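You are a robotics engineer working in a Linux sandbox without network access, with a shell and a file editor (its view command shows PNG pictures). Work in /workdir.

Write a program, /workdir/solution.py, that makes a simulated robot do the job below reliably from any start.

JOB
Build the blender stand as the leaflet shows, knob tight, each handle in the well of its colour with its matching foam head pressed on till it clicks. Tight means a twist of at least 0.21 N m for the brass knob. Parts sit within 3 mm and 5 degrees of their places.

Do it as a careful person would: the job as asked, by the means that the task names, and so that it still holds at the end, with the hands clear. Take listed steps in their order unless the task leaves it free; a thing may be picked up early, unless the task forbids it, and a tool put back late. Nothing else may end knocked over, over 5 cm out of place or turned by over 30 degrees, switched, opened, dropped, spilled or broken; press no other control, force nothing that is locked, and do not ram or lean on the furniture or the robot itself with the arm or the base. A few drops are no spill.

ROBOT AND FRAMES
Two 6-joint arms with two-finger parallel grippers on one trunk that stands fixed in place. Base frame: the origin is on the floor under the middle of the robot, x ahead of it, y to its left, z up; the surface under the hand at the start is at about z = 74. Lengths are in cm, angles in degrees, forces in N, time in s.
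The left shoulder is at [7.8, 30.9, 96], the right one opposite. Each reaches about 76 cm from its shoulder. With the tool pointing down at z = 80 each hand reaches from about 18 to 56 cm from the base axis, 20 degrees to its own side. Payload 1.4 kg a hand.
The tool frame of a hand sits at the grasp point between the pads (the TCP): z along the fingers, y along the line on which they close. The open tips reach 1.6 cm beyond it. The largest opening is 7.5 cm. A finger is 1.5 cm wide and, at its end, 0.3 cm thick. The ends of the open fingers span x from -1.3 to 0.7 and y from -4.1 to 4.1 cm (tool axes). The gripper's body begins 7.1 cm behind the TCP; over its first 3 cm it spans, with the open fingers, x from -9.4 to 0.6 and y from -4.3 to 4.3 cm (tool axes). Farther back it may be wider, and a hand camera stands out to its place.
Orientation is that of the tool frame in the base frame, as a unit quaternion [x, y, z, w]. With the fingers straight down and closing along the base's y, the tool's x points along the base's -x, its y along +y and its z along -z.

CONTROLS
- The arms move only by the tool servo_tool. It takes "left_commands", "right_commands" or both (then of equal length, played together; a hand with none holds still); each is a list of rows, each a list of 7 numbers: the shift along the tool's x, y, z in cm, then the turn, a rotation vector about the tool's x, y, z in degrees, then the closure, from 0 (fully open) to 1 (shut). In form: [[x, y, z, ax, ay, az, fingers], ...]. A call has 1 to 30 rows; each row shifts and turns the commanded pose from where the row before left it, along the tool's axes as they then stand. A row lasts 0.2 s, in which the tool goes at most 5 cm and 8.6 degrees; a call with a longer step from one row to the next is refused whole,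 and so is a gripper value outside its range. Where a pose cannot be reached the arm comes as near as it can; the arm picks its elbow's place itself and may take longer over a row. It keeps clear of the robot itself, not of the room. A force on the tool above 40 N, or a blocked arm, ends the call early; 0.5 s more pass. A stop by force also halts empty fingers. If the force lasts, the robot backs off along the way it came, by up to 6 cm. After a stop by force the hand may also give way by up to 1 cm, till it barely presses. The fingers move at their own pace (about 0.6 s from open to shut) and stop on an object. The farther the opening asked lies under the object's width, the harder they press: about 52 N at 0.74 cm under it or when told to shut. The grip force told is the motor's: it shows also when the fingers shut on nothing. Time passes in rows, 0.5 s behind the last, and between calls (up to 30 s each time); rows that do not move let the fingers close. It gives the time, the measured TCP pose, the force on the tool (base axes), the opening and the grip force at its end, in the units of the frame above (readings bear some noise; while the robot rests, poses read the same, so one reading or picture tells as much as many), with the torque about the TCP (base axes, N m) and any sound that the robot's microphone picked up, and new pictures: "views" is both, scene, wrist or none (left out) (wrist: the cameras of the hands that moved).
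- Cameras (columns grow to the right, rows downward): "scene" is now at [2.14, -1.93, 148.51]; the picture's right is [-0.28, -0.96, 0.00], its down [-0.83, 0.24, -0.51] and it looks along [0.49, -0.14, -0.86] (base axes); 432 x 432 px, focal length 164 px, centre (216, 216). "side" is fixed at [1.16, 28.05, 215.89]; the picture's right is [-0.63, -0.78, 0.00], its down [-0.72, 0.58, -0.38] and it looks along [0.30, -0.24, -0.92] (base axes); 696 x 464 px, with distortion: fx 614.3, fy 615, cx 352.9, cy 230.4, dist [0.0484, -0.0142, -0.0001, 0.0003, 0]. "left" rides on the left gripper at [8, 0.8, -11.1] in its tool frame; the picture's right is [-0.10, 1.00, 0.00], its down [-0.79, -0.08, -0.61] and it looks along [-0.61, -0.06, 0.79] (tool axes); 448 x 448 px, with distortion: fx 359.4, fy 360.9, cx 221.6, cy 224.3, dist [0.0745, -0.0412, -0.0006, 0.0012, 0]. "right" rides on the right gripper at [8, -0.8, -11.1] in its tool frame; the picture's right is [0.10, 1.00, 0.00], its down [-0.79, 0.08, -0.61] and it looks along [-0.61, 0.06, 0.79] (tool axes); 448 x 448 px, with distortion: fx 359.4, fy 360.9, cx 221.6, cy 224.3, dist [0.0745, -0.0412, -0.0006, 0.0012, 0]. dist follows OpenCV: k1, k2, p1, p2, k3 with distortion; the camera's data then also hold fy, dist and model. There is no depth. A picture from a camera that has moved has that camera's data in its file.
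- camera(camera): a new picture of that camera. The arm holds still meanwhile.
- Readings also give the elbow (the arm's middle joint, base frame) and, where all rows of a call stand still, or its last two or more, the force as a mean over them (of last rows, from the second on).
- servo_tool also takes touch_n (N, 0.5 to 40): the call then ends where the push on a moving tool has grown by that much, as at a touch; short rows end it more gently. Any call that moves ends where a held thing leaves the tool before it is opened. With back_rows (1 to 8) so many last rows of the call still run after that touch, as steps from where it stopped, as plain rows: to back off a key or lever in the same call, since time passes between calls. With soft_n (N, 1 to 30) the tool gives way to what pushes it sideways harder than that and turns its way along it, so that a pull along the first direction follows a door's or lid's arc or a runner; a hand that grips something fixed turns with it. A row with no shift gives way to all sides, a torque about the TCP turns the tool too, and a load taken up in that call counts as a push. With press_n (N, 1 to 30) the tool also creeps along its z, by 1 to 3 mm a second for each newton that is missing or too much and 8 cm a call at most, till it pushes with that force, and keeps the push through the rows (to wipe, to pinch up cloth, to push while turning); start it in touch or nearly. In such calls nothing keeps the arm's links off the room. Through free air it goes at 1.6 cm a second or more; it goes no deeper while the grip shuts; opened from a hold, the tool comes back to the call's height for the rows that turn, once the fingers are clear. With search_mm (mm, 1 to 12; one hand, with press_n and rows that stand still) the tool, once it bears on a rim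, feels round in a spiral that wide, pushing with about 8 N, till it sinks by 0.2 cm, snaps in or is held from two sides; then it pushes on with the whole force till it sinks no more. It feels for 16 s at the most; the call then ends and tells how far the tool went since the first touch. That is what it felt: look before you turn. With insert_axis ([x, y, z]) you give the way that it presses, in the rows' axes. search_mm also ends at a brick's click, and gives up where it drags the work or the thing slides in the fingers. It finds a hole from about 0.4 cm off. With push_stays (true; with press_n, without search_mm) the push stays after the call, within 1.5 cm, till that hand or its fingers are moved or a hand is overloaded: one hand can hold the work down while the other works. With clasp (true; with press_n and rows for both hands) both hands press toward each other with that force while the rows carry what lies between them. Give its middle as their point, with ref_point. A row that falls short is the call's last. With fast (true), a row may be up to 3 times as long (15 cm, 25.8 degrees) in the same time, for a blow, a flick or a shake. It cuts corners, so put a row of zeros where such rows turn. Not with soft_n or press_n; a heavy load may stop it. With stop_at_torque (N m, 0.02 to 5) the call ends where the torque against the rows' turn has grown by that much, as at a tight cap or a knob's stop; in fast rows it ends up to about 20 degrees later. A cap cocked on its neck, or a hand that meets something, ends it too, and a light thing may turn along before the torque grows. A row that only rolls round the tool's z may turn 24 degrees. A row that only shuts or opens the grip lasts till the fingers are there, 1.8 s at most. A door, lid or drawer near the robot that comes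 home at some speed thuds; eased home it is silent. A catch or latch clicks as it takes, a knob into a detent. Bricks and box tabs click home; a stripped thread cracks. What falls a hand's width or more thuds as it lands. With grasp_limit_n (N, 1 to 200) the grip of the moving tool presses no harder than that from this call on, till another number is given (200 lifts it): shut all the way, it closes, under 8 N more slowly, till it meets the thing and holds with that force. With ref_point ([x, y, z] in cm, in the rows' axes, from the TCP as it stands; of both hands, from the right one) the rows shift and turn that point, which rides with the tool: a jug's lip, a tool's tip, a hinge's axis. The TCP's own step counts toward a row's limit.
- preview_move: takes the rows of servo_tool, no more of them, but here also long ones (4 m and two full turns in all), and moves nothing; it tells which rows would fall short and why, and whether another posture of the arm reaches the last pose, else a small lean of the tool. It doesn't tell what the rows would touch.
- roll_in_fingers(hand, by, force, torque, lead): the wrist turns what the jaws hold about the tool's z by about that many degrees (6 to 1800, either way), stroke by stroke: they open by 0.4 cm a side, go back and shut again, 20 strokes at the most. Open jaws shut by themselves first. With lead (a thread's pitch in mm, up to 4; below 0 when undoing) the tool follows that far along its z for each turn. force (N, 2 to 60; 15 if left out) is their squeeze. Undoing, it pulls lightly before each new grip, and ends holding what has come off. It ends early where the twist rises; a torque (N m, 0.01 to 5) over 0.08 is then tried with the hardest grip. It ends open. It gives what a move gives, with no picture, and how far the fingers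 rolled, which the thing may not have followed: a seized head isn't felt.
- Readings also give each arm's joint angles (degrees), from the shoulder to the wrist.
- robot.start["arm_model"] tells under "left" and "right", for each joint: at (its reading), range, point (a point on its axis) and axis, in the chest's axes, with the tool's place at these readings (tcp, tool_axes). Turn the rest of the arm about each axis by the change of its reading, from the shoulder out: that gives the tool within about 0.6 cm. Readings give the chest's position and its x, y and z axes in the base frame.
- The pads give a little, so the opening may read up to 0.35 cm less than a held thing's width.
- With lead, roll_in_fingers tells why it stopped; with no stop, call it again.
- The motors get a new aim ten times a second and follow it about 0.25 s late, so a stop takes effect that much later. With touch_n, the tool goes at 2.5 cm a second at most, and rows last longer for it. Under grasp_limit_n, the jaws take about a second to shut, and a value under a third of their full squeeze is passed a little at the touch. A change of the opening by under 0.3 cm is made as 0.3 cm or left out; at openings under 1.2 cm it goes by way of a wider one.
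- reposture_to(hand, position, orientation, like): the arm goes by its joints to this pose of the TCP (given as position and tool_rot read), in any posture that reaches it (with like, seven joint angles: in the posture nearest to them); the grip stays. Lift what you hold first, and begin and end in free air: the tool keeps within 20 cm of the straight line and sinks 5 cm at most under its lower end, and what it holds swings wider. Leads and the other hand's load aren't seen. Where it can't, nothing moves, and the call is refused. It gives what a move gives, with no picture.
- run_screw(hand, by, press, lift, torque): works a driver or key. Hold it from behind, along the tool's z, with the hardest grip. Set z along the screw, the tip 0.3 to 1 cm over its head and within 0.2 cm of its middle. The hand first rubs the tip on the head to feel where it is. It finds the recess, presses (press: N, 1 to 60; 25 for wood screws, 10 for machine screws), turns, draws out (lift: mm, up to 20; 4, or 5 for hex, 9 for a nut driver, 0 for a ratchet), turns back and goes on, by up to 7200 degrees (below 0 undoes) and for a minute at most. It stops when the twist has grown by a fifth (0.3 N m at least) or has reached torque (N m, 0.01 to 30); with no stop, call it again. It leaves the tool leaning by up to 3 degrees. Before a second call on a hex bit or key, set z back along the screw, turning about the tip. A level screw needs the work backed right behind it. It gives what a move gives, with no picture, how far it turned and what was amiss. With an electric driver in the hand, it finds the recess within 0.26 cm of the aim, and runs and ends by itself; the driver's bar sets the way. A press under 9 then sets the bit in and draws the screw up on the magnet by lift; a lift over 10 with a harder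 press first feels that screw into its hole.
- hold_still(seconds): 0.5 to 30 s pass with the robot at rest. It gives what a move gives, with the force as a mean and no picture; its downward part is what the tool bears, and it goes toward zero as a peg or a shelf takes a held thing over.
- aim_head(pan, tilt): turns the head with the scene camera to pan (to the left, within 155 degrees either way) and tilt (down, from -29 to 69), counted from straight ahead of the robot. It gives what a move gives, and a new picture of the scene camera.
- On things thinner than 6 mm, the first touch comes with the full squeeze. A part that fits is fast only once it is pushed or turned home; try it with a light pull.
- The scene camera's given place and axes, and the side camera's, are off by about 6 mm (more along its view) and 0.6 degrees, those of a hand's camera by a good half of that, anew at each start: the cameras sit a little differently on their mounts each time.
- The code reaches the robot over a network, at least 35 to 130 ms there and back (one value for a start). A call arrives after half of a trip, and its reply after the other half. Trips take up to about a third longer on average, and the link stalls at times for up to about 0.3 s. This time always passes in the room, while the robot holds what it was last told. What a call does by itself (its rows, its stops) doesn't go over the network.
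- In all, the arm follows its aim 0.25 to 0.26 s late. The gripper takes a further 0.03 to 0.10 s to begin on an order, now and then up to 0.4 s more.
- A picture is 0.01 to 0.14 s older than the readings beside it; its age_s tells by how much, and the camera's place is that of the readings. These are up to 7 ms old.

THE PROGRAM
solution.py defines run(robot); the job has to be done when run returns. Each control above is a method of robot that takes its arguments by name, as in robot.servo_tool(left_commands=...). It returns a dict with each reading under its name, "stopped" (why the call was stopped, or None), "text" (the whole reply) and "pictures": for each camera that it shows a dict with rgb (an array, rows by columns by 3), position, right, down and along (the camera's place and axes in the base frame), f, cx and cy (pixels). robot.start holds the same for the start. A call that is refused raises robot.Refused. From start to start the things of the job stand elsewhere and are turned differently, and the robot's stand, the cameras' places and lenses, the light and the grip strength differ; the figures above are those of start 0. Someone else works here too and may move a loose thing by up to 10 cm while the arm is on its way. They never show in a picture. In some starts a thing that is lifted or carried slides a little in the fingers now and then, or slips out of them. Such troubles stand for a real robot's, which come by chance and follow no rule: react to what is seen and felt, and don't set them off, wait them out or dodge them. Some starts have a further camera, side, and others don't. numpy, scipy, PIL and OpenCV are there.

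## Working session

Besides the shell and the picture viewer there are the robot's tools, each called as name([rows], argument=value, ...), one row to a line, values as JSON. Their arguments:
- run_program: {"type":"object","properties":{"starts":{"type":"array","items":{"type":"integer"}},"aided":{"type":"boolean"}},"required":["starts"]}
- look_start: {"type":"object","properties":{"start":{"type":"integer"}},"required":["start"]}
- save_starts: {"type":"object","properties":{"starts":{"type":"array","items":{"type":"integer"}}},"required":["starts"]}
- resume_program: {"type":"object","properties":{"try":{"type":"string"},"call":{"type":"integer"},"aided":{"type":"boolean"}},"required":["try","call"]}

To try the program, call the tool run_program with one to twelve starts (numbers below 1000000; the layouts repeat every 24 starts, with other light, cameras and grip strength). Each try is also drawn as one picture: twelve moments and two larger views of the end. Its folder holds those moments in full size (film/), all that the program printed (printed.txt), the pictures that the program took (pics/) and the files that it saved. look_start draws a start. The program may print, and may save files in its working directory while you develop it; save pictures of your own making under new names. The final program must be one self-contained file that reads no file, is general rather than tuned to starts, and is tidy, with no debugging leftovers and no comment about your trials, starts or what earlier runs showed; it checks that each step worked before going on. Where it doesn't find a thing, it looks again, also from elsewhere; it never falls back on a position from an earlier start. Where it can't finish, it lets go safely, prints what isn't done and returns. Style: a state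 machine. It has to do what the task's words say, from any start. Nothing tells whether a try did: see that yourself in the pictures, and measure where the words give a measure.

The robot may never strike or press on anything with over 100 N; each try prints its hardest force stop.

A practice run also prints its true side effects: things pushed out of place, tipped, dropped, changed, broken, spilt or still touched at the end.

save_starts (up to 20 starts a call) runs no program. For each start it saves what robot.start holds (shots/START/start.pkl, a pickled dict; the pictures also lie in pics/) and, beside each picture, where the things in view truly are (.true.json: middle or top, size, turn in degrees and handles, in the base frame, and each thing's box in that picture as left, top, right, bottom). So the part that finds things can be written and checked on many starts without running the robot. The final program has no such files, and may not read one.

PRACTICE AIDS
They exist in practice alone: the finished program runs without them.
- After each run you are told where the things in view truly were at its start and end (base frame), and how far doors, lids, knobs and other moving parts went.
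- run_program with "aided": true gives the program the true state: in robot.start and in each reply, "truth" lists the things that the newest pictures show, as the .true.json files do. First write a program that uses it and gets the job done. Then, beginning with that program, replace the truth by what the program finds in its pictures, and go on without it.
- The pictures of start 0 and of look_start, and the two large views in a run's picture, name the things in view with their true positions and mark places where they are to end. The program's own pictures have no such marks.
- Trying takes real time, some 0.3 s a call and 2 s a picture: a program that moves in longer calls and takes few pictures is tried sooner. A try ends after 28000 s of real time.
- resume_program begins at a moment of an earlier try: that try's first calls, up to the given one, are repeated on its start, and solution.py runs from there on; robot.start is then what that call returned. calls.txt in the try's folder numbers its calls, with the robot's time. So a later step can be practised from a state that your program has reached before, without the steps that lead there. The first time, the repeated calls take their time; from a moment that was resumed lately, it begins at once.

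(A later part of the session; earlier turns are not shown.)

```bash
cd /workdir && cat src/j_scout.py src/j_seat.py
```

```text
# ---------------------------------------------------------------------------------------------- looking around

# places to look at, in the plate's frame on an arm's own side: x, y, distance, slope of the view, its turn outward
SURVEY = ((-17, 12, 38, 20, 0), (-17, 32, 38, 20, 0), (-4, 34, 36, 25, 20), (10, 34, 36, 35, 0), (10, 16, 34, 35, 0),
          (-6, 18, 36, 25, 30))
ROUND_THE_PLATE = ((0, 0, 30, 25, 0), (0, 0, 30, 35, 45), (0, 0, 32, 60, 35), (0, 0, 30, 55, 0), (0, 0, 32, 60, -35),
                   (0, 0, 30, 35, -50))


def parking(arm):
    return pose([26, 45 * SIDE[arm.hand], 103], attitude(30 * SIDE[arm.hand], 10))


def facing(yaw, scale):
    """A cost for the yaws of a camera that should face one way."""
    return lambda yaws: (wrap(yaws - yaw) / scale) ** 2


def across(yaw):
    """A cost for the yaws of a camera that should look across a direction, from either side."""
    return lambda yaws: excess(abs(abs(wrap(yaws - yaw)) - 90) - 15, 18)


class Scout:
    """Moves the arms through free air, and finds things with their cameras."""

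    def __init__(self, rig, bench, planner):
        self.rig, self.bench, self.planner = rig, bench, planner

    def go(self, arm, goal, pace=3.0, rest=2):
        up, across, down = self.planner.route(arm, goal)
        self.rig.follow(arm, [*up[1:], *across[1:], *down[1:]], pace, rest)

    def park(self, arm):
        if np.linalg.norm(step_to(arm.tool, parking(arm))) > 5:
            self.go(arm, parking(arm), rest=0)

    def viewpoint(self, arm, *wish):
        options = self.planner.viewpoints(arm, *wish)
        if not options:
            raise Trouble(f"no place for the {arm.hand} camera")
        return options[0][1]

    def look_at(self, arm, *wish):
        self.go(arm, self.viewpoint(arm, *wish), rest=1)
        return self.rig.look(arm)[0]

    def nearest_arm(self, point):
        return min(self.rig.arms, key=lambda arm: np.linalg.norm(arm.kinematics.root - point))

    def sweep(self, stops):
        """Pictures of places beside the plate, from one arm after the other."""
        shots = []
        for arm in self.rig.arms:
            self.park(self.rig.other(arm))
            for x, y, distance, slope, aside in stops:
                point = apply(self.bench.plate, [x, y * SIDE[arm.hand], 0])
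                yaw = heading(point - arm.kinematics.root) + aside * SIDE[arm.hand]
                self.go(arm, self.viewpoint(arm, point, distance, slope, facing(yaw, 20)), rest=1)
                picture = self.rig.pictures(arm)[0]
                shots.append(Shot(arm, arm.read - arm.lag, arm.gap, picture))
        return shots

    def inspect(self, part, rough):
        """Two close looks at where a part should be. Gives its fitted pose, or None if it isn't there."""
        bench, point = self.bench, apply(rough, part.height / 2 * Z)
        arm, hiders = self.nearest_arm(point), bench.hiders((part.name, "post"))
        self.park(self.rig.other(arm))
        distance = 20 + part.radius + 0.7 * part.height
        views = [self.look_at(arm, point, distance, 10, lambda yaws: 0, hiders)]
        first, along = heading(point - views[0].eye), heading(rough[:3, 2])

        def yaw_cost(yaws):
            if part.square and slope_of(rough) > 30:
                return (wrap(yaws - along, 180) / 20) ** 2
            return excess(45 - abs(wrap(yaws - first)), 20)

        views.append(self.look_at(arm, point, distance, 50, yaw_cost, hiders))
        clean = unexplained(bench, views, part)
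        options = [(0, rough[:3, 3], rough[:3, 2]), polish(bench, clean, part, rough[:3, 3], rough[:3, 2], (0.3, 0.25, 0.15)),
                   search_at(bench, clean, part, point, [0])]

        def weighed(option):
            found = measure(bench, views, part, pose(option[1], swing(Z, option[2])))
            return found, likeness(clean, part, found.pose[None, :3, 3], found.pose[None, :3, 2])[0]

        fits = [weighed(option) for option in options]
        if max(found.share + score for found, score in fits) < 1.75:
            fits += [weighed(search_at(bench, clean, part, point, [slope])) for slope in slopes_of(part)]
        found, score = max(fits, key=lambda pair: pair[0].share + pair[1])
        log("inspect", part.name, found.pose[:3, 3], "slope", slope_of(found.pose), "yaw", heading(found.pose[:3, 0]), "share", found.share, found.count, "like", score, [slope_of(f.pose) for f, s in fits], [f.share + s for f, s in fits])  # dev
        show("inspect", views, part.shape, found.pose)  # dev
        doubtful = part.reversible and found.share + score < 1.55 and not bore_seen(views, part, found.pose)
        sunk = found.pose[2, 3] - part.depth(found.pose[:3, 2]) < bench.floor(found.pose[:3, 3], -2) - 1
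        if (doubtful or sunk) and not bench.over_seat(part, found.pose):
            return None
        return found.pose if found.share > 0.5 and found.count >= 25 and score > max(0.4, 1.1 - found.share) else None

    def anchored(self, views, point, hiders=()):
        """Some pictures, set right by the stand near a point, and how many pixels each may still be off."""
        follow_stand(self.bench, views, hiders)
        sights, stand = stand_in(self.bench, views, hiders)
        return views, [anchor(sight, stand, self.bench.plate, point) for sight in sights]

    def witness(self, part):
        """Whether a part is seen in its seat from the side, by one hand's camera or else by the other's."""
        point = apply(self.bench.seat(part), part.grip * Z)
        hiders = self.bench.hiders((part.name, *part.mates))
        for arm in sorted(self.rig.arms, key=lambda arm: np.linalg.norm(arm.kinematics.root - point)):
            self.park(self.rig.other(arm))
            self.go(arm, self.viewpoint(arm, point, 28, 62, lambda yaws: 0, hiders))
            if confirm(self.bench, *self.anchored(self.rig.look(arm), point), part):
                return True
        return False

    def hunt(self, part, near):
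        """Looks for a part round a place, then on the whole table. Gives its fitted pose, or None."""
        seat = self.bench.seat(part)
        for rise in (0.3, part.entry) if near is not None and np.hypot(*(near - seat[:3, 3])[:2]) < 3 else ():
            found = self.inspect(part, shifted(seat, rise * Z))
            if found is not None:
                return found
        if near is not None:
            arm = self.nearest_arm(near)
            self.park(self.rig.other(arm))
            ahead = heading(near - arm.kinematics.root)
            views = [self.look_at(arm, np.r_[near[:2], MAT_TOP], 42, 25, facing(ahead + aside, 25)) for aside in (-45, 0, 45)]
            found = self.verify(part, views, near, 2)
            if found is not None:
                return found
        return self.verify(part, [view_of(shot) for shot in self.sweep(SURVEY + ROUND_THE_PLATE[:1])], None, 4)

    def verify(self, part, views, near, count):
        """Inspects the likeliest places of a part in some pictures."""
        tried = []
        for score, rough in search(self.bench, unexplained(self.bench, views, part), part, near):
            if score > 0.3 and len(tried) < count and all(np.linalg.norm(rough[:3, 3] - spot) > 2 for spot in tried):
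                log("seek", score, rough[:3, 3], slope_of(rough))  # dev
                tried.append(rough[:3, 3])
                found = self.inspect(part, rough)
                if found is not None:
                    return found
        return None


# ---------------------------------------------------------------------------------------------- putting a part in

FLEX = 0.022  # cm that the hand gives, unseen by the joints, for each newton
WELL_MOUTH = 0.7  # how high above its seat a handle stands if it misses its well
PITCH, TIGHT = 0.1, 0.35  # of the stud: cm a turn, and the twist in N m to which the knob is turned
PECKS = ((0, 0, 0), (0, 0, 0), (1, 0, 0), (-1, 0, 0), (0, 1, 2), (0, -1, -2), (0, 0, 0), (1.4, 1, -3), (-1.4, 1, 3),
         (1.4, -1, 3), (-1.4, -1, -3))  # where to try a mouth: ahead, to the left (in steps of PECK) and twisted
PECK = 0.12


class Fitter:
    """Guides the part in one hand into its place, while the other hand's camera looks on."""

    def __init__(self, scout, arm, place):
        self.scout, self.rig, self.bench, self.arm = scout, scout.rig, scout.bench, arm
        self.part, self.aside, self.on_plate = arm.load.part, pose(), inverse(scout.bench.plate) @ place

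    @property
    def place(self):
        return self.bench.plate @ self.on_plate

    def tool_for(self, rise):
        """The tool's pose that holds the part so high above its place."""
        return shifted(self.place @ self.aside, rise * Z) @ inverse(self.arm.load.pose)

    def rise(self):
        return (self.arm.tool @ self.arm.load.pose)[2, 3] - self.place[2, 3] + FLEX * max(self.arm.force[2] - 2, 0)

    def call_observer(self):
        """Brings the other hand's camera to look at the mouth of the place, across this hand's line of sight."""
        arm, part = self.arm, self.part
        observer, mouth = self.rig.other(arm), self.place[:3, 3] + part.entry * Z
        ahead = heading(mouth - (arm.tool @ arm.mount)[:3, 3])
        hiders = hand_shapes(self.tool_for(part.entry), arm.gap) + self.bench.hiders(("post", *part.mates))
        arm.claims = [arm.angles_for(self.tool_for(rise)) for rise in (-0.5, part.entry / 2, part.entry + 4)]
        try:
            viewpoint = self.scout.viewpoint(observer, mouth, 27, 68, across(ahead), hiders,
                                             [mouth + 0.8 * Z, *(mouth + ring(1.2, 0.3, 4))])
        finally:
            arm.claims = []
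        log("observer", wrap(heading(mouth - (viewpoint @ observer.mount)[:3, 3]) - ahead), (viewpoint @ observer.mount)[:3, 3] - mouth)  # dev
        self.scout.go(observer, viewpoint)

    def sight(self):
        """Looks at the held part and the stand, and notes how the part is held. Gives how far it is from its place."""
        arm, part, bench = self.arm, self.part, self.bench
        held, planned = (part.shape, arm.tool @ arm.load.pose), self.tool_for(0)
        views, slack = self.scout.anchored(self.rig.look(arm, self.rig.other(arm)), self.place[:3, 3] + part.entry * Z, [held])
        if part.kind == "handle":
            self.find_hole(views, slack, held)
        elif part.kind == "head":
            self.find_pin(views, slack, held)
        was = arm.tool @ arm.load.pose  # dev
        found = measure_held(bench, arm, views, [0.3, 0.3, 0.3, 3, 4, 3], slack)
        show("sight", views, part.shape, found.pose, bench.hiders())  # dev
        log("  sight: change", step_to(was, found.pose), "share", found.share, found.count, "at", step_to(self.place, found.pose), slack)  # dev
        change = step_to(planned, self.tool_for(0))
        shift, angle = np.linalg.norm(change[:3]), np.linalg.norm(change[3:])
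        cramped = angle > 3 and not np.isfinite(self.scout.planner.seat_costs(arm, part, self.tool_for(0)[None])[0])
        if shift > 1.8 or angle > 12 or cramped:
            raise Trouble(f"the {part.name} or the stand has shifted")
        return step_to(self.place, found.pose)

    def find_hole(self, views, slack, held):
        """A handle's place lies between its well and the hole in the disc, which has some play on the post."""
        bench, disc = self.bench, self.bench.parts["disc"]
        sights = [(view, hiders + [held]) for view, hiders in sights_of(bench, views, disc)]
        found = fit(sights, disc.shape, disc.pose, disc.pose, [0.03, 0.03, 0.03, 0.1, 0.1, 1], (5, 3, 2), slack)
        if found.share > 0.5:
            disc.pose = found.pose
        holes = apply(inverse(bench.plate) @ disc.pose, [well(colour) for colour in COLOURS])
        self.on_plate[:2, 3] = (self.part.seat + holes[cdist(holes, [self.part.seat]).argmin()])[:2] / 2

    def find_pin(self, views, slack, held):
        """A head's place is on its handle, which may lean a little in its well."""
        bench, handle = self.bench, self.bench.parts[self.part.mates[0]]
        sights = [(view, hiders + [held]) for view, hiders in sights_of(bench, views, handle)]
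        found = refit(sights, handle.shape, handle.pose, bench.seat(handle), [0.05, 0.05, 0.1, 1.5, 1.5, 0.01], slack)
        log("  handle", step_to(bench.seat(handle), found.pose)[:5], found.share, found.count)  # dev
        if found.share < 0.35:
            raise Trouble(f"the {handle.name} isn't seen in its well")
        handle.pose, top = found.pose, apply(found.pose, COLLAR_TOP * Z)
        self.on_plate[:3, 3] = np.minimum(apply(inverse(bench.plate), top), [np.inf, np.inf, self.part.seat[2] + 0.2])
        for k, sight in enumerate(sights):
            if slack[k] == UNANCHORED:
                slack[k] = anchor(sight, handle.shape, handle.pose, top)

    def lower(self, rise, step, limit=np.inf, learn=0.3):
        """Lowers the part in steps to a height above its place; tells whether it got there without pushing too hard."""
        arm, start, foot = self.arm, self.rise(), self.arm.load.pose[:3, 3]
        for height in np.linspace(start, rise, math.ceil(abs(start - rise) / step) + 1)[1:]:
            self.rig.steer(arm, self.tool_for(height), foot, 0)
            log("   to %.2f" % height, step_to(shifted(self.place, height * Z), arm.tool @ arm.load.pose), "F", arm.force, "T", arm.torque, "rise", self.rise())  # dev
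            if arm.force[2] > limit:
                return False
            if arm.force[2] < 4:
                arm.learn(self.tool_for(height), foot, learn)
        return True

    def touch_down(self):
        if self.lower(min(self.rise(), 1.2), 0.6, 14):
            self.lower(-0.9, 0.3, 6)

    def pecks(self, mouth):
        """Lifts the part clear of a mouth for one try after the other, each after a new look and a little aside."""
        ahead = about(Z, heading(self.place[:3, 3] - self.arm.kinematics.root) - heading(self.place[:3, 0]))
        for count, (x, y, twist) in enumerate(PECKS):
            self.aside = pose(ahead @ [x * PECK, y * PECK, 0], about(Z, twist * self.part.square))
            if count:
                log("  PECK", count)  # dev
                self.lower(mouth + 0.8, 0.6)
                self.sight()
            yield count
        raise Trouble(f"the {self.part.name} doesn't go into its place")

    def enter(self, mouth, depth, limit):
        """Takes the part from above a mouth to a depth in it."""
        for _ in self.pecks(mouth):
            if self.rise() > mouth - depth and self.lower(mouth + 0.3, 0.3, limit):
                self.lower(mouth - depth - 0.6, 0.25, limit)
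            if self.rise() < mouth - depth:
                break
        self.aside = pose(self.aside[:3, 3] / 2)

    def slide_on(self):
        """Takes a part with a square bore down the post."""
        self.enter(POST_TOP - self.part.seat[2], 0.7, 11)
        drop = self.part.drop(self.arm.tool[2, 2])
        self.lower(drop if drop else -0.3, 0.6, 12, 0.15)

    def sink(self):
        """Takes a handle through its hole in the disc and into its well."""
        self.enter(self.part.entry, 0.7, 7)
        self.lower(min(self.rise(), WELL_MOUTH + 0.7), 0.6, 9, 0.15)
        self.enter(WELL_MOUTH, 0.27, 7)
        self.lower(-0.5, 0.3, 6)

    def press_on(self):
        """Sets a head on its pin and presses it home."""
        arm, part = self.arm, self.part
        for count in self.pecks(part.entry):
            if self.lower(min(self.rise(), part.entry + 0.3), 0.3, 6):
                self.lower(-0.4, 0.2, 5)
            unloaded = arm.aim
            try:
                self.press(10 + count / 2)
                if count > 2 and not part.fast and arm.force[2] > 25:
                    part.fast = (abs(self.sight()[:5]) < [0.25, 0.25, 0.15, 6, 6]).all()
            finally:
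                self.rig.play(arm, arm.spread([arm.aim, unloaded], 0.4, 2))
            if part.fast:
                return

    def press(self, gentle):
        """Presses a head till it clicks. It would tip over on the pin's end, so there the push stays gentle."""
        arm, base, miss = self.arm, self.arm.aim, None
        for force in range(4, 52, 4):
            if self.part.fast or arm.force[2] > 30 or arm.force[2] > gentle and self.rise() > 0.45 and miss is None:
                return
            if arm.force[2] > gentle + 2 and miss is None:
                miss = self.sight()
                if miss[2] > 0.4 or np.hypot(*miss[:2]) > 0.2:
                    return
            self.rig.play(arm, [base + arm.push(force, arm.angles)])
            log("   press", force, step_to(self.place, arm.tool @ arm.load.pose), "F", arm.force, "gap", arm.gap, "rise", self.rise())  # dev


class Turner:
    """Turns the knob on its stud, stroke by stroke."""

    def __init__(self, rig, planner, arm, tool):
        self.rig, self.arm, self.part = rig, arm, planner.bench.parts["knob"]
        self.axis, self.tool, self.yaw, self.turned = planner.bench.seat(self.part)[:3, 3], tool, 0.0, 0.0
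        self.drags = [0.1]  # the twist that the joints' friction feigns
        yaws = np.arange(-60.0, 61, 5)
        tools = self.tools(yaws)
        free = planner.hold_costs(arm, tools, self.part.width + RELEASE_ROOM, 0, ("knob", *self.part.mates)) < 7
        blocked = np.r_[-65, yaws[~free & (yaws != 0)], 65]
        self.end, self.start = blocked[blocked < 0].max() + 5, blocked[blocked > 0].min() - 5
        log("  turner", self.start, self.end)  # dev
        if self.start - self.end < 10:
            raise Trouble("no room to turn the knob")

    def tools(self, yaws):
        return pose(self.axis - self.turned / 360 * PITCH * Z, about(Z, yaws)) @ pose(-self.axis) @ self.tool

    def twist(self):
        """The torque about the stud against the hand's turn."""
        return (self.arm.torque + np.cross((self.arm.tool[:3, 3] - self.axis) / 100, self.arm.force))[2]

    def swing(self, yaw, step, force=0, **options):
        """Turns the hand about the stud. Pressing down with a force keeps the stand from turning along."""
        arm, yaws = self.arm, np.linspace(self.yaw, yaw, math.ceil(abs(yaw - self.yaw) / step) + 2)[1:]
        knots = arm.spread([arm.angles, *arm.kinematics.solve(self.tools(yaws))[0]], 1.0, step)
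        aims = [aim + arm.push(force, angles) for aim, angles in zip([arm.aim] + arm.aims_for(knots[1:]), knots)]
        try:
            if force:
                self.rig.play(arm, aims[:1], 0)
            self.rig.play(arm, aims[1:], **options)
        finally:
            self.yaw = turn_of(arm.tool[:3, :3] @ self.tool[:3, :3].T)[2]

    def regrip(self, force):
        self.rig.play(self.arm, self.arm.aims_for(self.arm.angles_for(self.tools(self.yaw))[None]), 0)
        self.rig.grip(self.arm, self.part.width + RELEASE_ROOM, rows=1)
        self.swing(self.start, 7)
        self.arm.learn(self.tools(self.start), PAD, 0.3)
        self.rig.steer(self.arm, self.tools(self.start))
        self.rig.grip(self.arm, 0, force, rows=1)
        if not self.part.fills(self.arm.gap):
            raise Trouble("the fingers missed the knob")

    def stroke(self):
        """Turns on till the stroke ends; tells whether the twist has grown before that."""
        start, stopped = self.yaw, False
        try:
            self.swing(self.end, 6, 12, stop_at_torque=0.16)
            self.drags.append(self.twist())
        except Stopped as stop:
            if "torque" not in str(stop):
                raise
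            stopped = True
        self.turned += start - self.yaw
        self.part.fast = self.part.fast or self.turned > 180
        log("  stroke", self.turned, stopped, "twist", self.twist(), "F", self.arm.force, "miss", step_to(self.tools(self.yaw), self.arm.tool), "gap", self.arm.gap)  # dev
        return stopped

    def wring(self):
        """Turns on by small steps while pressing hard; tells whether the knob has got tight."""
        arm, press, drag, twists = self.arm, self.arm.push(26, self.arm.angles), max(np.median(self.drags), 0.1), [0]
        self.rig.play(arm, [arm.aim + press * share for share in (0.4, 0.7, 1)])
        for yaw in np.arange(self.yaw, max(self.end, self.yaw - 26), -0.7):
            aim, = arm.aims_for(arm.angles_for(self.tools(yaw))[None])
            self.rig.play(arm, [aim + press])
            twists.append(self.twist() - drag)
            if min(twists[-2:]) > TIGHT:
                break
        log("  wring", twists, "drag", drag, "F", arm.force, "turned", self.yaw - turn_of(arm.tool[:3, :3] @ self.tool[:3, :3].T)[2], "miss", step_to(self.tools(yaw), arm.tool))  # dev
        self.rig.play(arm, [aim + press / 2, aim])
        self.yaw = yaw
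        return min(twists[-2:]) > TIGHT or np.median(twists[-9:]) > 0.8 * TIGHT

    def tighten(self):
        """Runs the knob down with a light grip, and makes it tight with the hardest."""
        self.rig.grip(self.arm, 0, LIGHT_GRIP, rows=1)
        for _ in range(math.ceil(9 * 360 / (self.start - self.end)) + 8):
            if self.stroke():
                self.regrip(FULL_GRIP)
                if self.wring():
                    return
            self.regrip(LIGHT_GRIP)
        raise Trouble("the knob doesn't get tight")
```

```bash
cd /workdir && cat src/k_job.py
```

```text
# ---------------------------------------------------------------------------------------------- the job

PATIENCE = 8  # troubles and detours with one part before it is given up


class Job:
    """The state machine. Each state is a method that returns the next one."""

    def __init__(self, robot):
        self.robot, self.rig = robot, Rig(robot)
        self.bench = self.planner = self.scout = None
        self.part = self.choice = self.arm = self.fitter = None
        self.aside, self.shut_in = False, []  # whether the part is only to be set down elsewhere; others that are
        self.troubles, self.reviews = Counter(), 0

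    def run(self):
        state = self.survey
        while state:
            log("--", state.__name__, self.part.name if self.part else "")  # dev
            try:
                state = state()
            except (Trouble, ArithmeticError, ValueError, LookupError, cv2.error) as trouble:
                print(f"Trouble: {trouble}.")
                if not isinstance(trouble, Trouble): log("CRASH", traceback.format_exc())  # dev
                self.troubles[self.part] += 1
                state = self.recover if self.troubles[self.part] < PATIENCE + 3 else self.finish

    # ------------------------------------------------------------------ finding things

    def survey(self):
        """Finds the plate, calibrates the arms on it and maps the table."""
        for arm in self.rig.arms:
            self.rig.follow(arm, [arm.kinematics.solve(parking(arm))[0]], rest=0)
        for pan, tilt in ((0, 55), (-20, 45), (20, 45), (0, 65)):
            rough, score = spot_plate(View(self.robot.aim_head(pan=pan, tilt=tilt)["pictures"]["scene"]), (25, -35), (75, 35))
            if score > 3:
                break
        else:
            raise Trouble("the base plate is nowhere to be seen")
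        bench = self.bench = Bench(rough)
        self.planner = Planner(self.rig, bench)
        self.scout = Scout(self.rig, bench, self.planner)
        shots = self.scout.sweep(SURVEY + ROUND_THE_PLATE)
        sightings = [(shot, *seen) for shot in shots for seen in [sight_plate(shot, rough)] if seen]
        bench.frame = bench.plate = calibrate(self.rig.arms, sightings, rough)
        log("plate", self.bench.plate[:3, 3], heading(self.bench.plate[:3, 0]), len(sightings), [a.offsets for a in self.rig.arms])  # dev
        take_stock(bench, [view_of(shot) for shot in shots])
        self.shut_in = [part for part in bench.parts.values() if self.planner.shut_in(part)]
        log("shut in", [part.name for part in self.shut_in])  # dev
        return self.choose

    def choose(self):
        """The next part of the leaflet's first open step: far seats first, and what gave trouble last."""
        todo = [part for part in self.bench.parts.values() if not part.seated]
        if not todo:
            return self.review
        self.shut_in = [part for part in self.shut_in if self.troubles[part] < 5]
        part = min(self.shut_in or todo, key=lambda p: (p.step, self.troubles[p] // 3, -self.bench.seat(p)[0, 3]))
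        self.part, self.aside, self.fitter = part, bool(self.shut_in), None
        if self.part.name in SKIP: self.part.seated = True; return self.choose  # dev
        if self.part.kind == STOP: return None  # dev
        return self.locate if self.troubles[part] < PATIENCE else self.finish

    def locate(self):
        """Takes a close look at the part. After trouble with a head, its bare handle is looked at too."""
        part, bench = self.part, self.bench
        self.rig.head = part if part.kind == "head" else None
        found = None if part.pose is None else self.scout.inspect(part, part.pose)
        if found is None:
            part.lose()
            found = self.scout.hunt(part, part.last_seen)
        if found is None:
            self.troubles[part] += 1
            raise Trouble(f"the {part.name} is nowhere to be seen")
        part.pose, part.keyed = found, not part.square or slope_of(found) < 25
        bench.allow_for(part)
        if part.kind == "head" and self.troubles[part] and not bench.over_seat(part, found):
            handle = bench.parts[part.mates[0]]
            if handle.seated and not self.scout.witness(handle):
                handle.seated = False
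                return self.choose
        return self.plan

    def plan(self):
        """Chooses the arm and the grip. With none, what is in the way is moved first, or the part is drawn nearer."""
        self.choice = self.planner.pick(self.part, self.aside)
        blocker = None if self.choice else self.planner.blocker(self.part)
        if blocker:
            self.troubles[self.part] += 1
            self.part, self.aside = blocker, True
            return self.locate
        self.choice = self.choice or self.planner.rake(self.part)
        if self.choice is None:
            raise Trouble(f"no way to take the {self.part.name}")
        return self.approach

    # ------------------------------------------------------------------ taking a part

    def approach(self):
        part, choice = self.part, self.choice
        arm, part.pose = choice.arm, choice.pose
        self.arm = arm
        log("pick", arm.hand, "cost", choice.cost, "angles", arm.kinematics.solve(choice.pose @ choice.grip)[0], "tilt", angle_between((choice.pose @ choice.grip)[:3, 2], -Z))  # dev
        self.scout.park(self.rig.other(arm))
        self.rig.grip(arm, choice.opening, rows=0)
        self.scout.go(arm, shifted(part.pose @ choice.grip, PICK_RISE * Z))
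        views = self.rig.look(arm)
        found = refit(sights_of(self.bench, views, part), part.known_shape, part.pose, pose(part.middle),
                      [0.4, 0.4, 0.3, 1.5, 1.5, 1.5])
        log("hover", found.pose[:3, 3] - part.pose[:3, 3], "share", found.share, found.count)  # dev
        show("hover", views, part.shape, found.pose)  # dev
        if found.share > 0.45 and found.count >= 15:
            part.pose = found.pose
        elif not hidden(self.bench.hiders((part.name, "post")), apply(part.pose, part.grip * Z), views[0].eye[None], 0.5)[0]:
            raise Trouble(f"the {part.name} isn't where it was")
        return self.descend

    def descend(self):
        part, arm, rig, tool = self.part, self.arm, self.rig, self.part.pose @ self.choice.grip
        rig.straight(arm, shifted(tool, 2.8 * Z))
        rig.settle(arm, shifted(tool, 2.8 * Z))
        for rise in (2, 1.2, 0.6):
            rig.steer(arm, shifted(tool, rise * Z))
            if arm.force[2] > 9:
                rig.straight(arm, shifted(arm.tool, 3 * Z))
                raise Trouble(f"the hand met something on its way to the {part.name}")
        return self.grasp if self.choice.opening else self.draw_nearer

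    def draw_nearer(self):
        """Presses lightly on the part with the shut fingertips and pulls it toward the shoulder."""
        part, arm, rig = self.part, self.arm, self.rig
        pull, unloaded = -RAKE * arm.outward(part.middle), arm.force[2]
        for depth in np.arange(-0.3, 1.3, 0.3):
            tool = shifted(part.pose @ self.choice.grip, -depth * Z)
            rig.steer(arm, tool, learn=0.3 * (depth < 0))
            log("  rake", depth, "miss", arm.tool[:3, 3] - tool[:3, 3], "F", arm.force)  # dev
            if arm.force[2] > unloaded + 4.5 or arm.tool[2, 3] - tool[2, 3] > 0.35:
                break
        part.pose = shifted(part.pose, pull)
        self.troubles[part] += 1
        rig.follow(arm, arm.line(tool, shifted(tool, pull))[0], 0.4, rest=1)
        log("  raked", arm.tool[:3, 3] - tool[:3, 3], "F", arm.force)  # dev
        rig.straight(arm, shifted(tool, pull + PICK_RISE * Z))
        rig.grip(arm, part.width + PICK_ROOM)
        return self.choose

    def grasp(self):
        part, arm, rig = self.part, self.arm, self.rig
        place, tool = part.pose, part.pose @ self.choice.grip
        rig.steer(arm, tool)
        before = arm.tool  # dev
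        rig.grip(arm, 0)
        log("grasp: miss", step_to(before, tool), "gap", arm.gap, "of", part.width, "force", arm.force, "moved", step_to(before, arm.tool), "sag", arm.sag)  # dev
        if not part.fills(arm.gap):
            raise Trouble(f"the fingers missed the {part.name}")
        arm.load = Load(part, inverse(arm.tool) @ place @ self.choice.aligned)
        part.lose()
        if self.bench.over_seat(part, place):
            seat = self.bench.seat(part)
            spin = heading(place[:3, 0]) - heading(seat[:3, 0])
            self.fitter = Fitter(self.scout, arm, seat @ pose(rotation=about(Z, spin - wrap(spin, 90) * part.square)))
            return self.align
        rig.straight(arm, shifted(arm.tool, PICK_RISE * Z))
        return self.heft

    def heft(self):
        """Sees how the part lies in the fingers."""
        views = self.rig.look(self.arm)
        was = self.arm.tool @ self.arm.load.pose  # dev
        found = measure_held(self.bench, self.arm, views, [0.15, 0.15, 0.15, 2, 3, 2])
        log("held", step_to(was, found.pose), "share", found.share, found.count, "gap", self.arm.gap)  # dev
        show("held", views, self.part.shape, found.pose)  # dev
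        return self.carry

    def carry(self):
        part, arm = self.part, self.arm
        place, to_seat = self.planner.put(arm, self.aside)
        fitter = Fitter(self.scout, arm, place)
        log("put", to_seat, place[:3, 3], "slope", slope_of(place), "angles", arm.kinematics.solve(fitter.tool_for(0))[0], "tilt", angle_between(fitter.tool_for(0)[:3, 2], -Z))  # dev
        self.scout.park(self.rig.other(arm))
        self.scout.go(arm, fitter.tool_for(part.entry + 2 if to_seat else 4), pace=2.0)
        self.fitter = fitter
        return self.align if to_seat else self.set_down

    def set_down(self):
        """Puts the part on the mat, to take it anew."""
        self.fitter.touch_down()
        self.part.pose = self.arm.tool @ self.arm.load.pose
        self.let_go(PICK_RISE)
        self.troubles[self.part] += 1
        self.shut_in = [part for part in self.shut_in if part is not self.part]
        return self.choose

    # ------------------------------------------------------------------ putting it in

    def align(self):
        part, fitter = self.part, self.fitter
        fitter.call_observer()
        for rise in (1.4, 0.5):
            if fitter.rise() > part.entry + rise:
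                fitter.lower(part.entry + rise, 0.3, 12)
            fitter.sight()
        return {"knob": self.screw_on, "head": self.press_on}.get(part.kind, self.insert)

    def insert(self):
        if self.part.square:
            self.fitter.slide_on()
        else:
            self.fitter.sink()
        return self.release

    def screw_on(self):
        fitter = self.fitter
        fitter.enter(self.part.entry, 0.35, 5)
        fitter.aside = pose()
        self.scout.park(self.rig.other(self.arm))
        Turner(self.rig, self.planner, self.arm, fitter.tool_for(fitter.rise() - 0.1)).tighten()
        return self.release

    def press_on(self):
        self.fitter.press_on()
        return self.release

    def let_go(self, rise):
        self.open(self.arm)
        self.rig.straight(self.arm, shifted(self.arm.tool, rise * Z))

    def release(self):
        part = self.part
        top = STUD_TOP - part.seat[2] if part.square else part.height
        rise, part.pose = self.fitter.rise(), self.fitter.place
        self.let_go(max(top + 1.8 - part.grip - rise, 2))
        return self.check

    def check(self):
        part = self.part
        views, slack = self.scout.anchored(self.rig.look(*self.rig.arms), apply(part.pose, part.grip * Z))
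        part.seated = confirm(self.bench, views, slack, part) or self.scout.witness(part)
        if not part.seated:
            raise Trouble(f"the {part.name} isn't in its place")
        return self.choose

    # ------------------------------------------------------------------ troubles and the end

    def recover(self):
        """Goes on with a part that is still in the hand, or sets it down for a new grip; else starts that part anew."""
        part, arm, fitter = self.part, self.arm, self.fitter
        if part is None:
            return self.survey
        if arm is None:
            return self.choose
        self.fitter, low = None, arm.tool
        if arm.load is not None and part.fills(arm.gap) and not part.fast:
            self.rig.straight(arm, shifted(low, max(part.entry + 2 - fitter.rise() if fitter else 0, 1) * Z))
            if not part.fast:
                self.aside = self.aside or self.troubles[part] % 2 == 0 or self.troubles[part] >= PATIENCE
                return self.carry if self.aside else self.heft
            self.rig.straight(arm, low)
        if arm.load is not None and part.fast:
            part.pose = self.bench.seat(part) if part.kind == "head" else arm.tool @ arm.load.pose
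            self.let_go(3)
            return self.check if part.kind == "head" else self.choose
        if arm.load is not None:
            part.last_seen = apply(arm.tool, PAD)
        self.open(arm)
        return self.choose

    def review(self):
        """Looks the finished stand over from both sides. The heads vouch for what lies under them."""
        self.reviews += 1
        views, middle = [], self.bench.plate[:3, 3] + 7 * Z
        for arm in self.rig.arms:
            self.scout.park(self.rig.other(arm))
            for aside in (-35, 35):
                views.append(self.scout.look_at(arm, middle, 34, 62, facing(heading(middle - arm.kinematics.root) + aside, 15)))
        views, slack = self.scout.anchored(views, middle)
        for part in self.bench.parts.values():
            if part.kind == "head":
                part.seated = confirm(self.bench, views, slack, part) or self.scout.witness(part)
        done = all(part.seated for part in self.bench.parts.values())
        return self.finish if done or self.reviews > 2 else self.choose

    def finish(self):
        """Sets down what is still held, takes both hands clear and tells how things stand."""
        for arm, step in itertools.product(self.rig.arms, (self.unload, self.open, self.scout.park)) if self.scout else ():
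            try:
                step(arm)
            except Trouble as trouble:
                print(f"Trouble: {trouble}.")
        undone = [part.name for part in (self.bench.parts if self.bench else all_parts()).values() if not part.seated]
        print(f"Not done: {', '.join(undone)}." if undone else "The stand is built.")

    def unload(self, arm):
        if arm.load is not None and not arm.load.part.fast:
            held = arm.tool @ arm.load.pose
            height = held[2, 3] - arm.load.part.depth(held[:3, 2]) - self.bench.floor(held[:3, 3])
            Fitter(self.scout, arm, shifted(held, -height * Z)).touch_down()

    def open(self, arm):
        arm.load = None
        if arm.closure == 1:
            self.rig.grip(arm, max(arm.gap, self.part.width) + RELEASE_ROOM)


def run(robot):
    Job(robot).run()
```

```bash
cd /workdir && cat src/h_arm.py
```

```text
# ---------------------------------------------------------------------------------------------- the arms

PLAY = np.array([0.04, 0.25, 0.1, 0.5, 0.42, 0.5])  # how far friction keeps each joint behind its aim
BACKLASH = np.array([0.11, 0, 0, 0, 0, 0])  # how far a link trails its motor; the arm's weight takes it up but in the yaw
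TAKE_UP = np.array([10, 2, 2, 2, 2, 2])  # how briskly the aim takes up both when a joint turns back
STIFFNESS = np.array([400, 400, 400, 20, 20, 20])  # N m per radian
LIGHT_GRIP, FULL_GRIP = 15, 200
LINK = 5.0  # the radius of the forearm and the wrist
Load = namedtuple("Load", "part pose")  # a part in a hand, with its pose in the tool's frame


class Trouble(Exception):
    """A step did not work."""


class Stopped(Trouble):
    """The robot ended a move early."""


class Arm:
    """One arm: what it is told, what it reads, and what the calibration adds to its readings."""

    def __init__(self, hand, start):
        self.hand, self.kinematics = hand, Kinematics(hand, start["arm_model"][hand])
        self.offsets, self.sag, self.gain = np.zeros(6), np.zeros(6), np.ones(3)
        self.closure, self.load = 0.0, None
        self.claims = []  # joint angles that it is about to take, and that the other arm has to keep clear of
        self.read, self.lag = np.zeros(6), np.zeros(6)
        self.note(start)
        self.forget_aim()
        self.told_mount = inverse(self.kinematics.forward(self.read)) @ View(start["pictures"][hand]).pose
        self.mount = self.told_mount

    def note(self, reply):
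        def reading(name):
            return np.array(reply[f"{self.hand}_{name}"], float)

        read = self.kinematics.sharpened(self.kinematics.from_reading(reading("joint angles")), reading("position"),
                                         Rotation.from_quat(reading("tool_rot")).as_matrix())
        self.read, self.lag = read, np.clip(self.lag + read - self.read, -BACKLASH, BACKLASH)
        self.posture, self.gap = reading("joint angles"), float(reading("finger_gap"))
        self.force = reading("mean force" if f"{self.hand}_mean force" in reply else "wrist_force")
        self.torque = reading("ft_torque")

    def forget_aim(self):
        """At the start and after a stop the robot aims at about where it is."""
        self.aim, self.wanted, self.lead, self.adrift = self.read, self.read - self.lag, self.lag, True

    def aims_for(self, angles):
        """What to aim at for the joints to come to some angles, one set after the other."""
        aims = []
        for wanted in angles - self.offsets + self.sag:
            self.lead = np.clip(self.lead + TAKE_UP * (wanted - self.wanted), -PLAY - BACKLASH, PLAY + BACKLASH)
            self.wanted = wanted
            aims.append(wanted + self.lead)
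        return aims

    @property
    def angles(self):
        return self.read - self.lag + self.offsets

    @property
    def tool(self):
        return self.kinematics.forward(self.angles)

    def outward(self, point):
        """The level direction from the shoulder to a point."""
        return unit((point - self.kinematics.root) * [1, 1, 0])

    def shapes(self, whole=True):
        return hand_shapes(self.tool, self.gap, whole)

    def body(self, angles):
        """The middles and radii of balls that cover the hand, its load, and the arm up to its elbow."""
        tools, joints, _ = self.kinematics.chain(angles)
        elbow, bend, wrist = np.moveaxis(joints[..., 2:5, :], -2, 0)
        links = np.stack([elbow + (bend - elbow) * share for share in np.linspace(0, 1, 6)] + [wrist], -2)
        balls = self.balls()
        return np.concatenate([apply(tools, balls[:, :3]), links], -2), np.r_[balls[:, 3], [LINK] * 7]

    def own_room(self, angles, balls):
        """The room that balls in the tool's frame and the wrist have from the robot's front bar and the shoulder."""
        tools, joints, _ = self.kinematics.chain(angles)
        x, y, z = np.moveaxis(np.concatenate([apply(tools, balls[:, :3]), joints[..., 3:5, :]], -2), -1, 0)
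        post = np.hypot(x - self.kinematics.root[0], y - self.kinematics.root[1])
        room = np.minimum(from_edge(x - BAR_FRONT, z - BAR_TOP), from_edge(post - 7, z - 100)) - np.r_[balls[:, 3], 2.2, 2.2]
        return np.minimum(room.min(-1), (angles[..., 1] + 45) / 3)

    def balls(self):
        """Balls that cover the hand and its load, in the tool's frame."""
        balls = hand_balls(self.gap)
        return balls if self.load is None else np.vstack([balls, self.load.part.balls(self.load.pose)])

    def angles_for(self, goal, tip=PAD):
        return self.kinematics.nearest(goal[None], tip)[0][0]

    def line(self, start, goal):
        """Joint angles along a straight line of the tool, and their least margin."""
        step = step_to(start, goal)
        count = math.ceil(max(np.linalg.norm(step[:3]) / 1.5, np.linalg.norm(step[3:]) / 4, 1))
        shares = np.arange(count + 1)[:, None] / count
        angles, margins = self.kinematics.nearest(start @ pose(shares * step[:3], turn(shares * step[3:])), PAD)
        return angles, margins.min()

    def spread(self, knots, shift, angle):
        """Joint angles along a way through knots, so that the tool goes in even steps of at most that size."""
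        shares = np.linspace(0, len(knots) - 1, 8 * len(knots) + 24)
        dense = np.transpose([np.interp(shares, np.arange(len(knots)), joint) for joint in np.transpose(knots)])
        tools = self.kinematics.forward(dense)
        steps = inverse(tools[:-1]) @ tools[1:]
        way = np.cumsum(np.r_[0, np.maximum(np.linalg.norm(steps[:, :3, 3], axis=1) / shift,
                                            np.linalg.norm(turn_of(steps[:, :3, :3]), axis=1) / angle) + 1e-9])
        stops = np.linspace(0, way[-1], math.ceil(way[-1]) + 1)
        return np.transpose([np.interp(stops, way, joint) for joint in dense.T])

    def push(self, force, angles):
        """How far the aim has to lie beyond some joint angles for the pads to push straight down with a force."""
        levers = np.degrees(self.kinematics.slopes(angles, PAD)[1][2]) / 100
        return np.degrees(-force * levers / STIFFNESS)

    def learn(self, goal, tip, share):
        """Allows for a share of what the tool misses of a pose. The big joints make up for a wrist that sticks."""
        change = self.angles_for(goal, tip) - self.angles
        change[3:] -= np.clip(change[3:], -0.15, 0.15)
        tool, slopes = self.kinematics.slopes(self.angles + change, tip)
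        change[:3] += np.linalg.solve(slopes[:3, :3], apply(goal, tip) - apply(tool, tip))
        self.sag = np.clip(self.sag + share * np.clip(change, -2, 2), -6, 6)


def rows_between(a, b):
    """Steps from one pose to another that are short enough for a row each."""
    step = step_to(a, b)
    count = math.ceil(max(np.linalg.norm(step[:3]) / 4.5, np.linalg.norm(step[3:]) / 8, 1))
    poses = [nudged(a, step * k / count) for k in range(count + 1)]
    return [step_to(start, end) for start, end in zip(poses, poses[1:])]


class Rig:
    """The robot's two arms and their cameras."""

    def __init__(self, robot):
        self.robot, self.arms = robot, [Arm(hand, robot.start) for hand in HANDS]
        self.head = None  # the foam head that is being worked on, to which a snap or a pop belongs

    def other(self, arm):
        return self.arms[1 - self.arms.index(arm)]

    def call(self, **arguments):
        try:
            reply = self.robot.servo_tool(**arguments)
        except self.robot.Refused as refusal:
            raise Trouble(f"a move was refused ({refusal})") from refusal
        for arm in self.arms:
            arm.note(reply)
        snap, pop = reply["text"].rfind("snap"), reply["text"].rfind("pop")
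        if self.head is not None and snap != pop:
            self.head.fast = snap > pop
        return reply

    def fix_aim(self, arm):
        """Rows are steps from the robot's aim, so it has to be known exactly: sets it to where the arm is."""
        tool = arm.kinematics.forward(arm.read)
        try:
            reply = self.robot.reposture_to(hand=arm.hand, position=tool[:3, 3].tolist(), like=arm.posture.tolist(),
                                            orientation=Rotation.from_matrix(tool[:3, :3]).as_quat().tolist())
        except self.robot.Refused:
            log("  aim not fixed")  # dev
            return
        arm.aim, arm.adrift = arm.read, bool(reply["stopped"])
        arm.note(reply)

    def play(self, arm, aims, rest=2, **options):
        """Takes an arm's aim through some joint angles, a row for each, and rests there for some rows."""
        if arm.adrift:
            self.fix_aim(arm)
        poses = arm.kinematics.forward([arm.aim, *aims] + [aims[-1]] * rest)
        rows = [[*map(float, step), arm.closure] for a, b in zip(poses, poses[1:]) for step in rows_between(a, b)]
        for first in range(0, len(rows), 30):
            reply = self.call(**{f"{arm.hand}_commands": rows[first:first + 30]}, **options)
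            if reply["stopped"]:
                arm.forget_aim()
                raise Stopped(f"the {arm.hand} arm was stopped ({reply['stopped']})")
            if "out of reach" in reply["text"]:
                arm.forget_aim()
                raise Trouble(f"the {arm.hand} arm fell short")
        arm.aim = aims[-1]

    def follow(self, arm, knots, pace=3.0, rest=2):
        """Moves through free air along knots of joint angles, at so many cm a row."""
        self.play(arm, arm.aims_for(arm.spread([arm.angles, *knots], pace, min(2.3 * pace, 6.5))[1:]), rest)
        if rest > 1:
            arm.learn(arm.kinematics.forward(knots[-1]), PAD, 0.6)

    def straight(self, arm, goal, pace=1.5, rest=2):
        angles, margin = arm.line(arm.tool, goal)
        if margin < -2:
            raise Trouble(f"the {arm.hand} arm can't follow a straight line")
        self.follow(arm, angles[1:], pace, rest)

    def steer(self, arm, goal, tip=PAD, learn=0.3):
        """One short step to a pose. A share of what the tip misses of it is allowed for in the next."""
        aim, = arm.aims_for(arm.angles_for(goal, tip)[None])
        self.play(arm, arm.spread([arm.aim, aim], 0.6, 3)[1:])
        arm.learn(goal, tip, learn)

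    def settle(self, arm, goal):
        """Steers in free air till the pads are at a pose."""
        for _ in range(5):
            if np.linalg.norm(apply(arm.tool, PAD) - apply(goal, PAD)) < 0.25:
                return
            self.steer(arm, goal, learn=0.5)
        raise Trouble(f"the {arm.hand} hand doesn't get where it should")

    def grip(self, arm, opening, force=FULL_GRIP, rows=3):
        arm.closure = float(np.clip(1 - opening / OPEN, 0, 1))
        self.play(arm, [arm.aim], rows, grasp_limit_n=force)

    def pictures(self, *arms):
        rows = {f"{arm.hand}_commands": [[0, 0, 0, 0, 0, 0, arm.closure]] for arm in arms}
        pictures = self.call(views="wrist", **rows)["pictures"]
        return [pictures[arm.hand] for arm in arms]

    def look(self, *arms):
        """What some hands' cameras see now, with what the hands themselves hide."""
        views = []
        for arm, picture in zip(arms, self.pictures(*arms)):
            views.append(View(picture, arm.gain))
            views[-1].pose = arm.tool @ arm.mount
        for arm, view in zip(arms, views):
            view.hands = arm.shapes(False) + self.other(arm).shapes()
            view.cover(view.hands)
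        return views


# ---------------------------------------------------------------------------------------------- calibration

Shot = namedtuple("Shot", "arm read gap picture")


def sight_plate(shot, rough):
    """The camera's pose as seen from the plate in one picture and the weights of its six errors, or None."""
    view = View(shot.picture)
    plate, score = spot_plate(view, rough[:2, 3] - 7, rough[:2, 3] + 7)
    if score < 3.5:
        return None
    plate = petals_seen(view, plate)
    hand = hand_shapes(shot.arm.kinematics.forward(shot.read), shot.gap, False)
    found = fit([(view, [(POST, plate)] + hand)], PLATE, plate, plate, [2, 2, 2, 5, 5, 5])
    if found.share < 0.6 or found.count < 120:
        return None
    seen, lever = inverse(found.pose) @ view.pose, np.eye(6)
    lever[:3, 3:] = np.radians(np.cross(np.eye(3), seen[:3, 3]))
    spread = found.spread + lever @ np.diag(np.repeat([0.05, 0.12], 3) ** 2) @ lever.T
    return seen, np.linalg.inv(np.linalg.cholesky(spread))


def calibrate(arms, sightings, rough):
    """Sets the joints' offsets and the cameras' mounts so that all sightings agree on the plate's pose; gives that."""
    start = np.r_[rough[:3, 3], heading(rough[:3, 0]), np.zeros(24)]
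    sigma = np.r_[5, 5, 0.05, 10, np.tile([2] * 6 + [0.25] * 3 + [0.3] * 3, 2)]

    def misses(x):
        back, errors, out = inverse(pose(x[:3], about(Z, x[3]))), x[4:].reshape(2, 2, 6), [(x - start) / sigma]
        for shot, seen, weights in sightings:
            offsets, slip = errors[arms.index(shot.arm)]
            camera = shot.arm.kinematics.forward(shot.read + offsets) @ nudged(shot.arm.told_mount, slip)
            out.append(weights @ step_to(pose(), back @ camera @ inverse(seen)))
        return np.concatenate(out)

    x = least_squares(misses, least_squares(misses, start).x, loss="soft_l1", f_scale=2.5).x
    plate = pose(x[:3], about(Z, x[3]))
    for arm, (offsets, slip) in zip(arms, x[4:].reshape(2, 2, 6)):
        arm.offsets, arm.mount = offsets, nudged(arm.told_mount, slip)
        views = [view_of(shot) for shot, _, _ in sightings if shot.arm is arm]
        whites = [view.colours(pixels)[sample(view.free, pixels) > 0.99]
                  for view in views for pixels in [view.project(apply(plate, ring(3.5, 0, 24)))]]
        arm.gain = arm.gain * 200 / np.median(np.vstack(whites), 0)
    return plate


def view_of(shot):
    view, tool = View(shot.picture, shot.arm.gain), shot.arm.kinematics.forward(shot.read + shot.arm.offsets)
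    view.pose, view.hands = tool @ shot.arm.mount, hand_shapes(tool, shot.gap, False)
    view.cover(view.hands)
    return view
```

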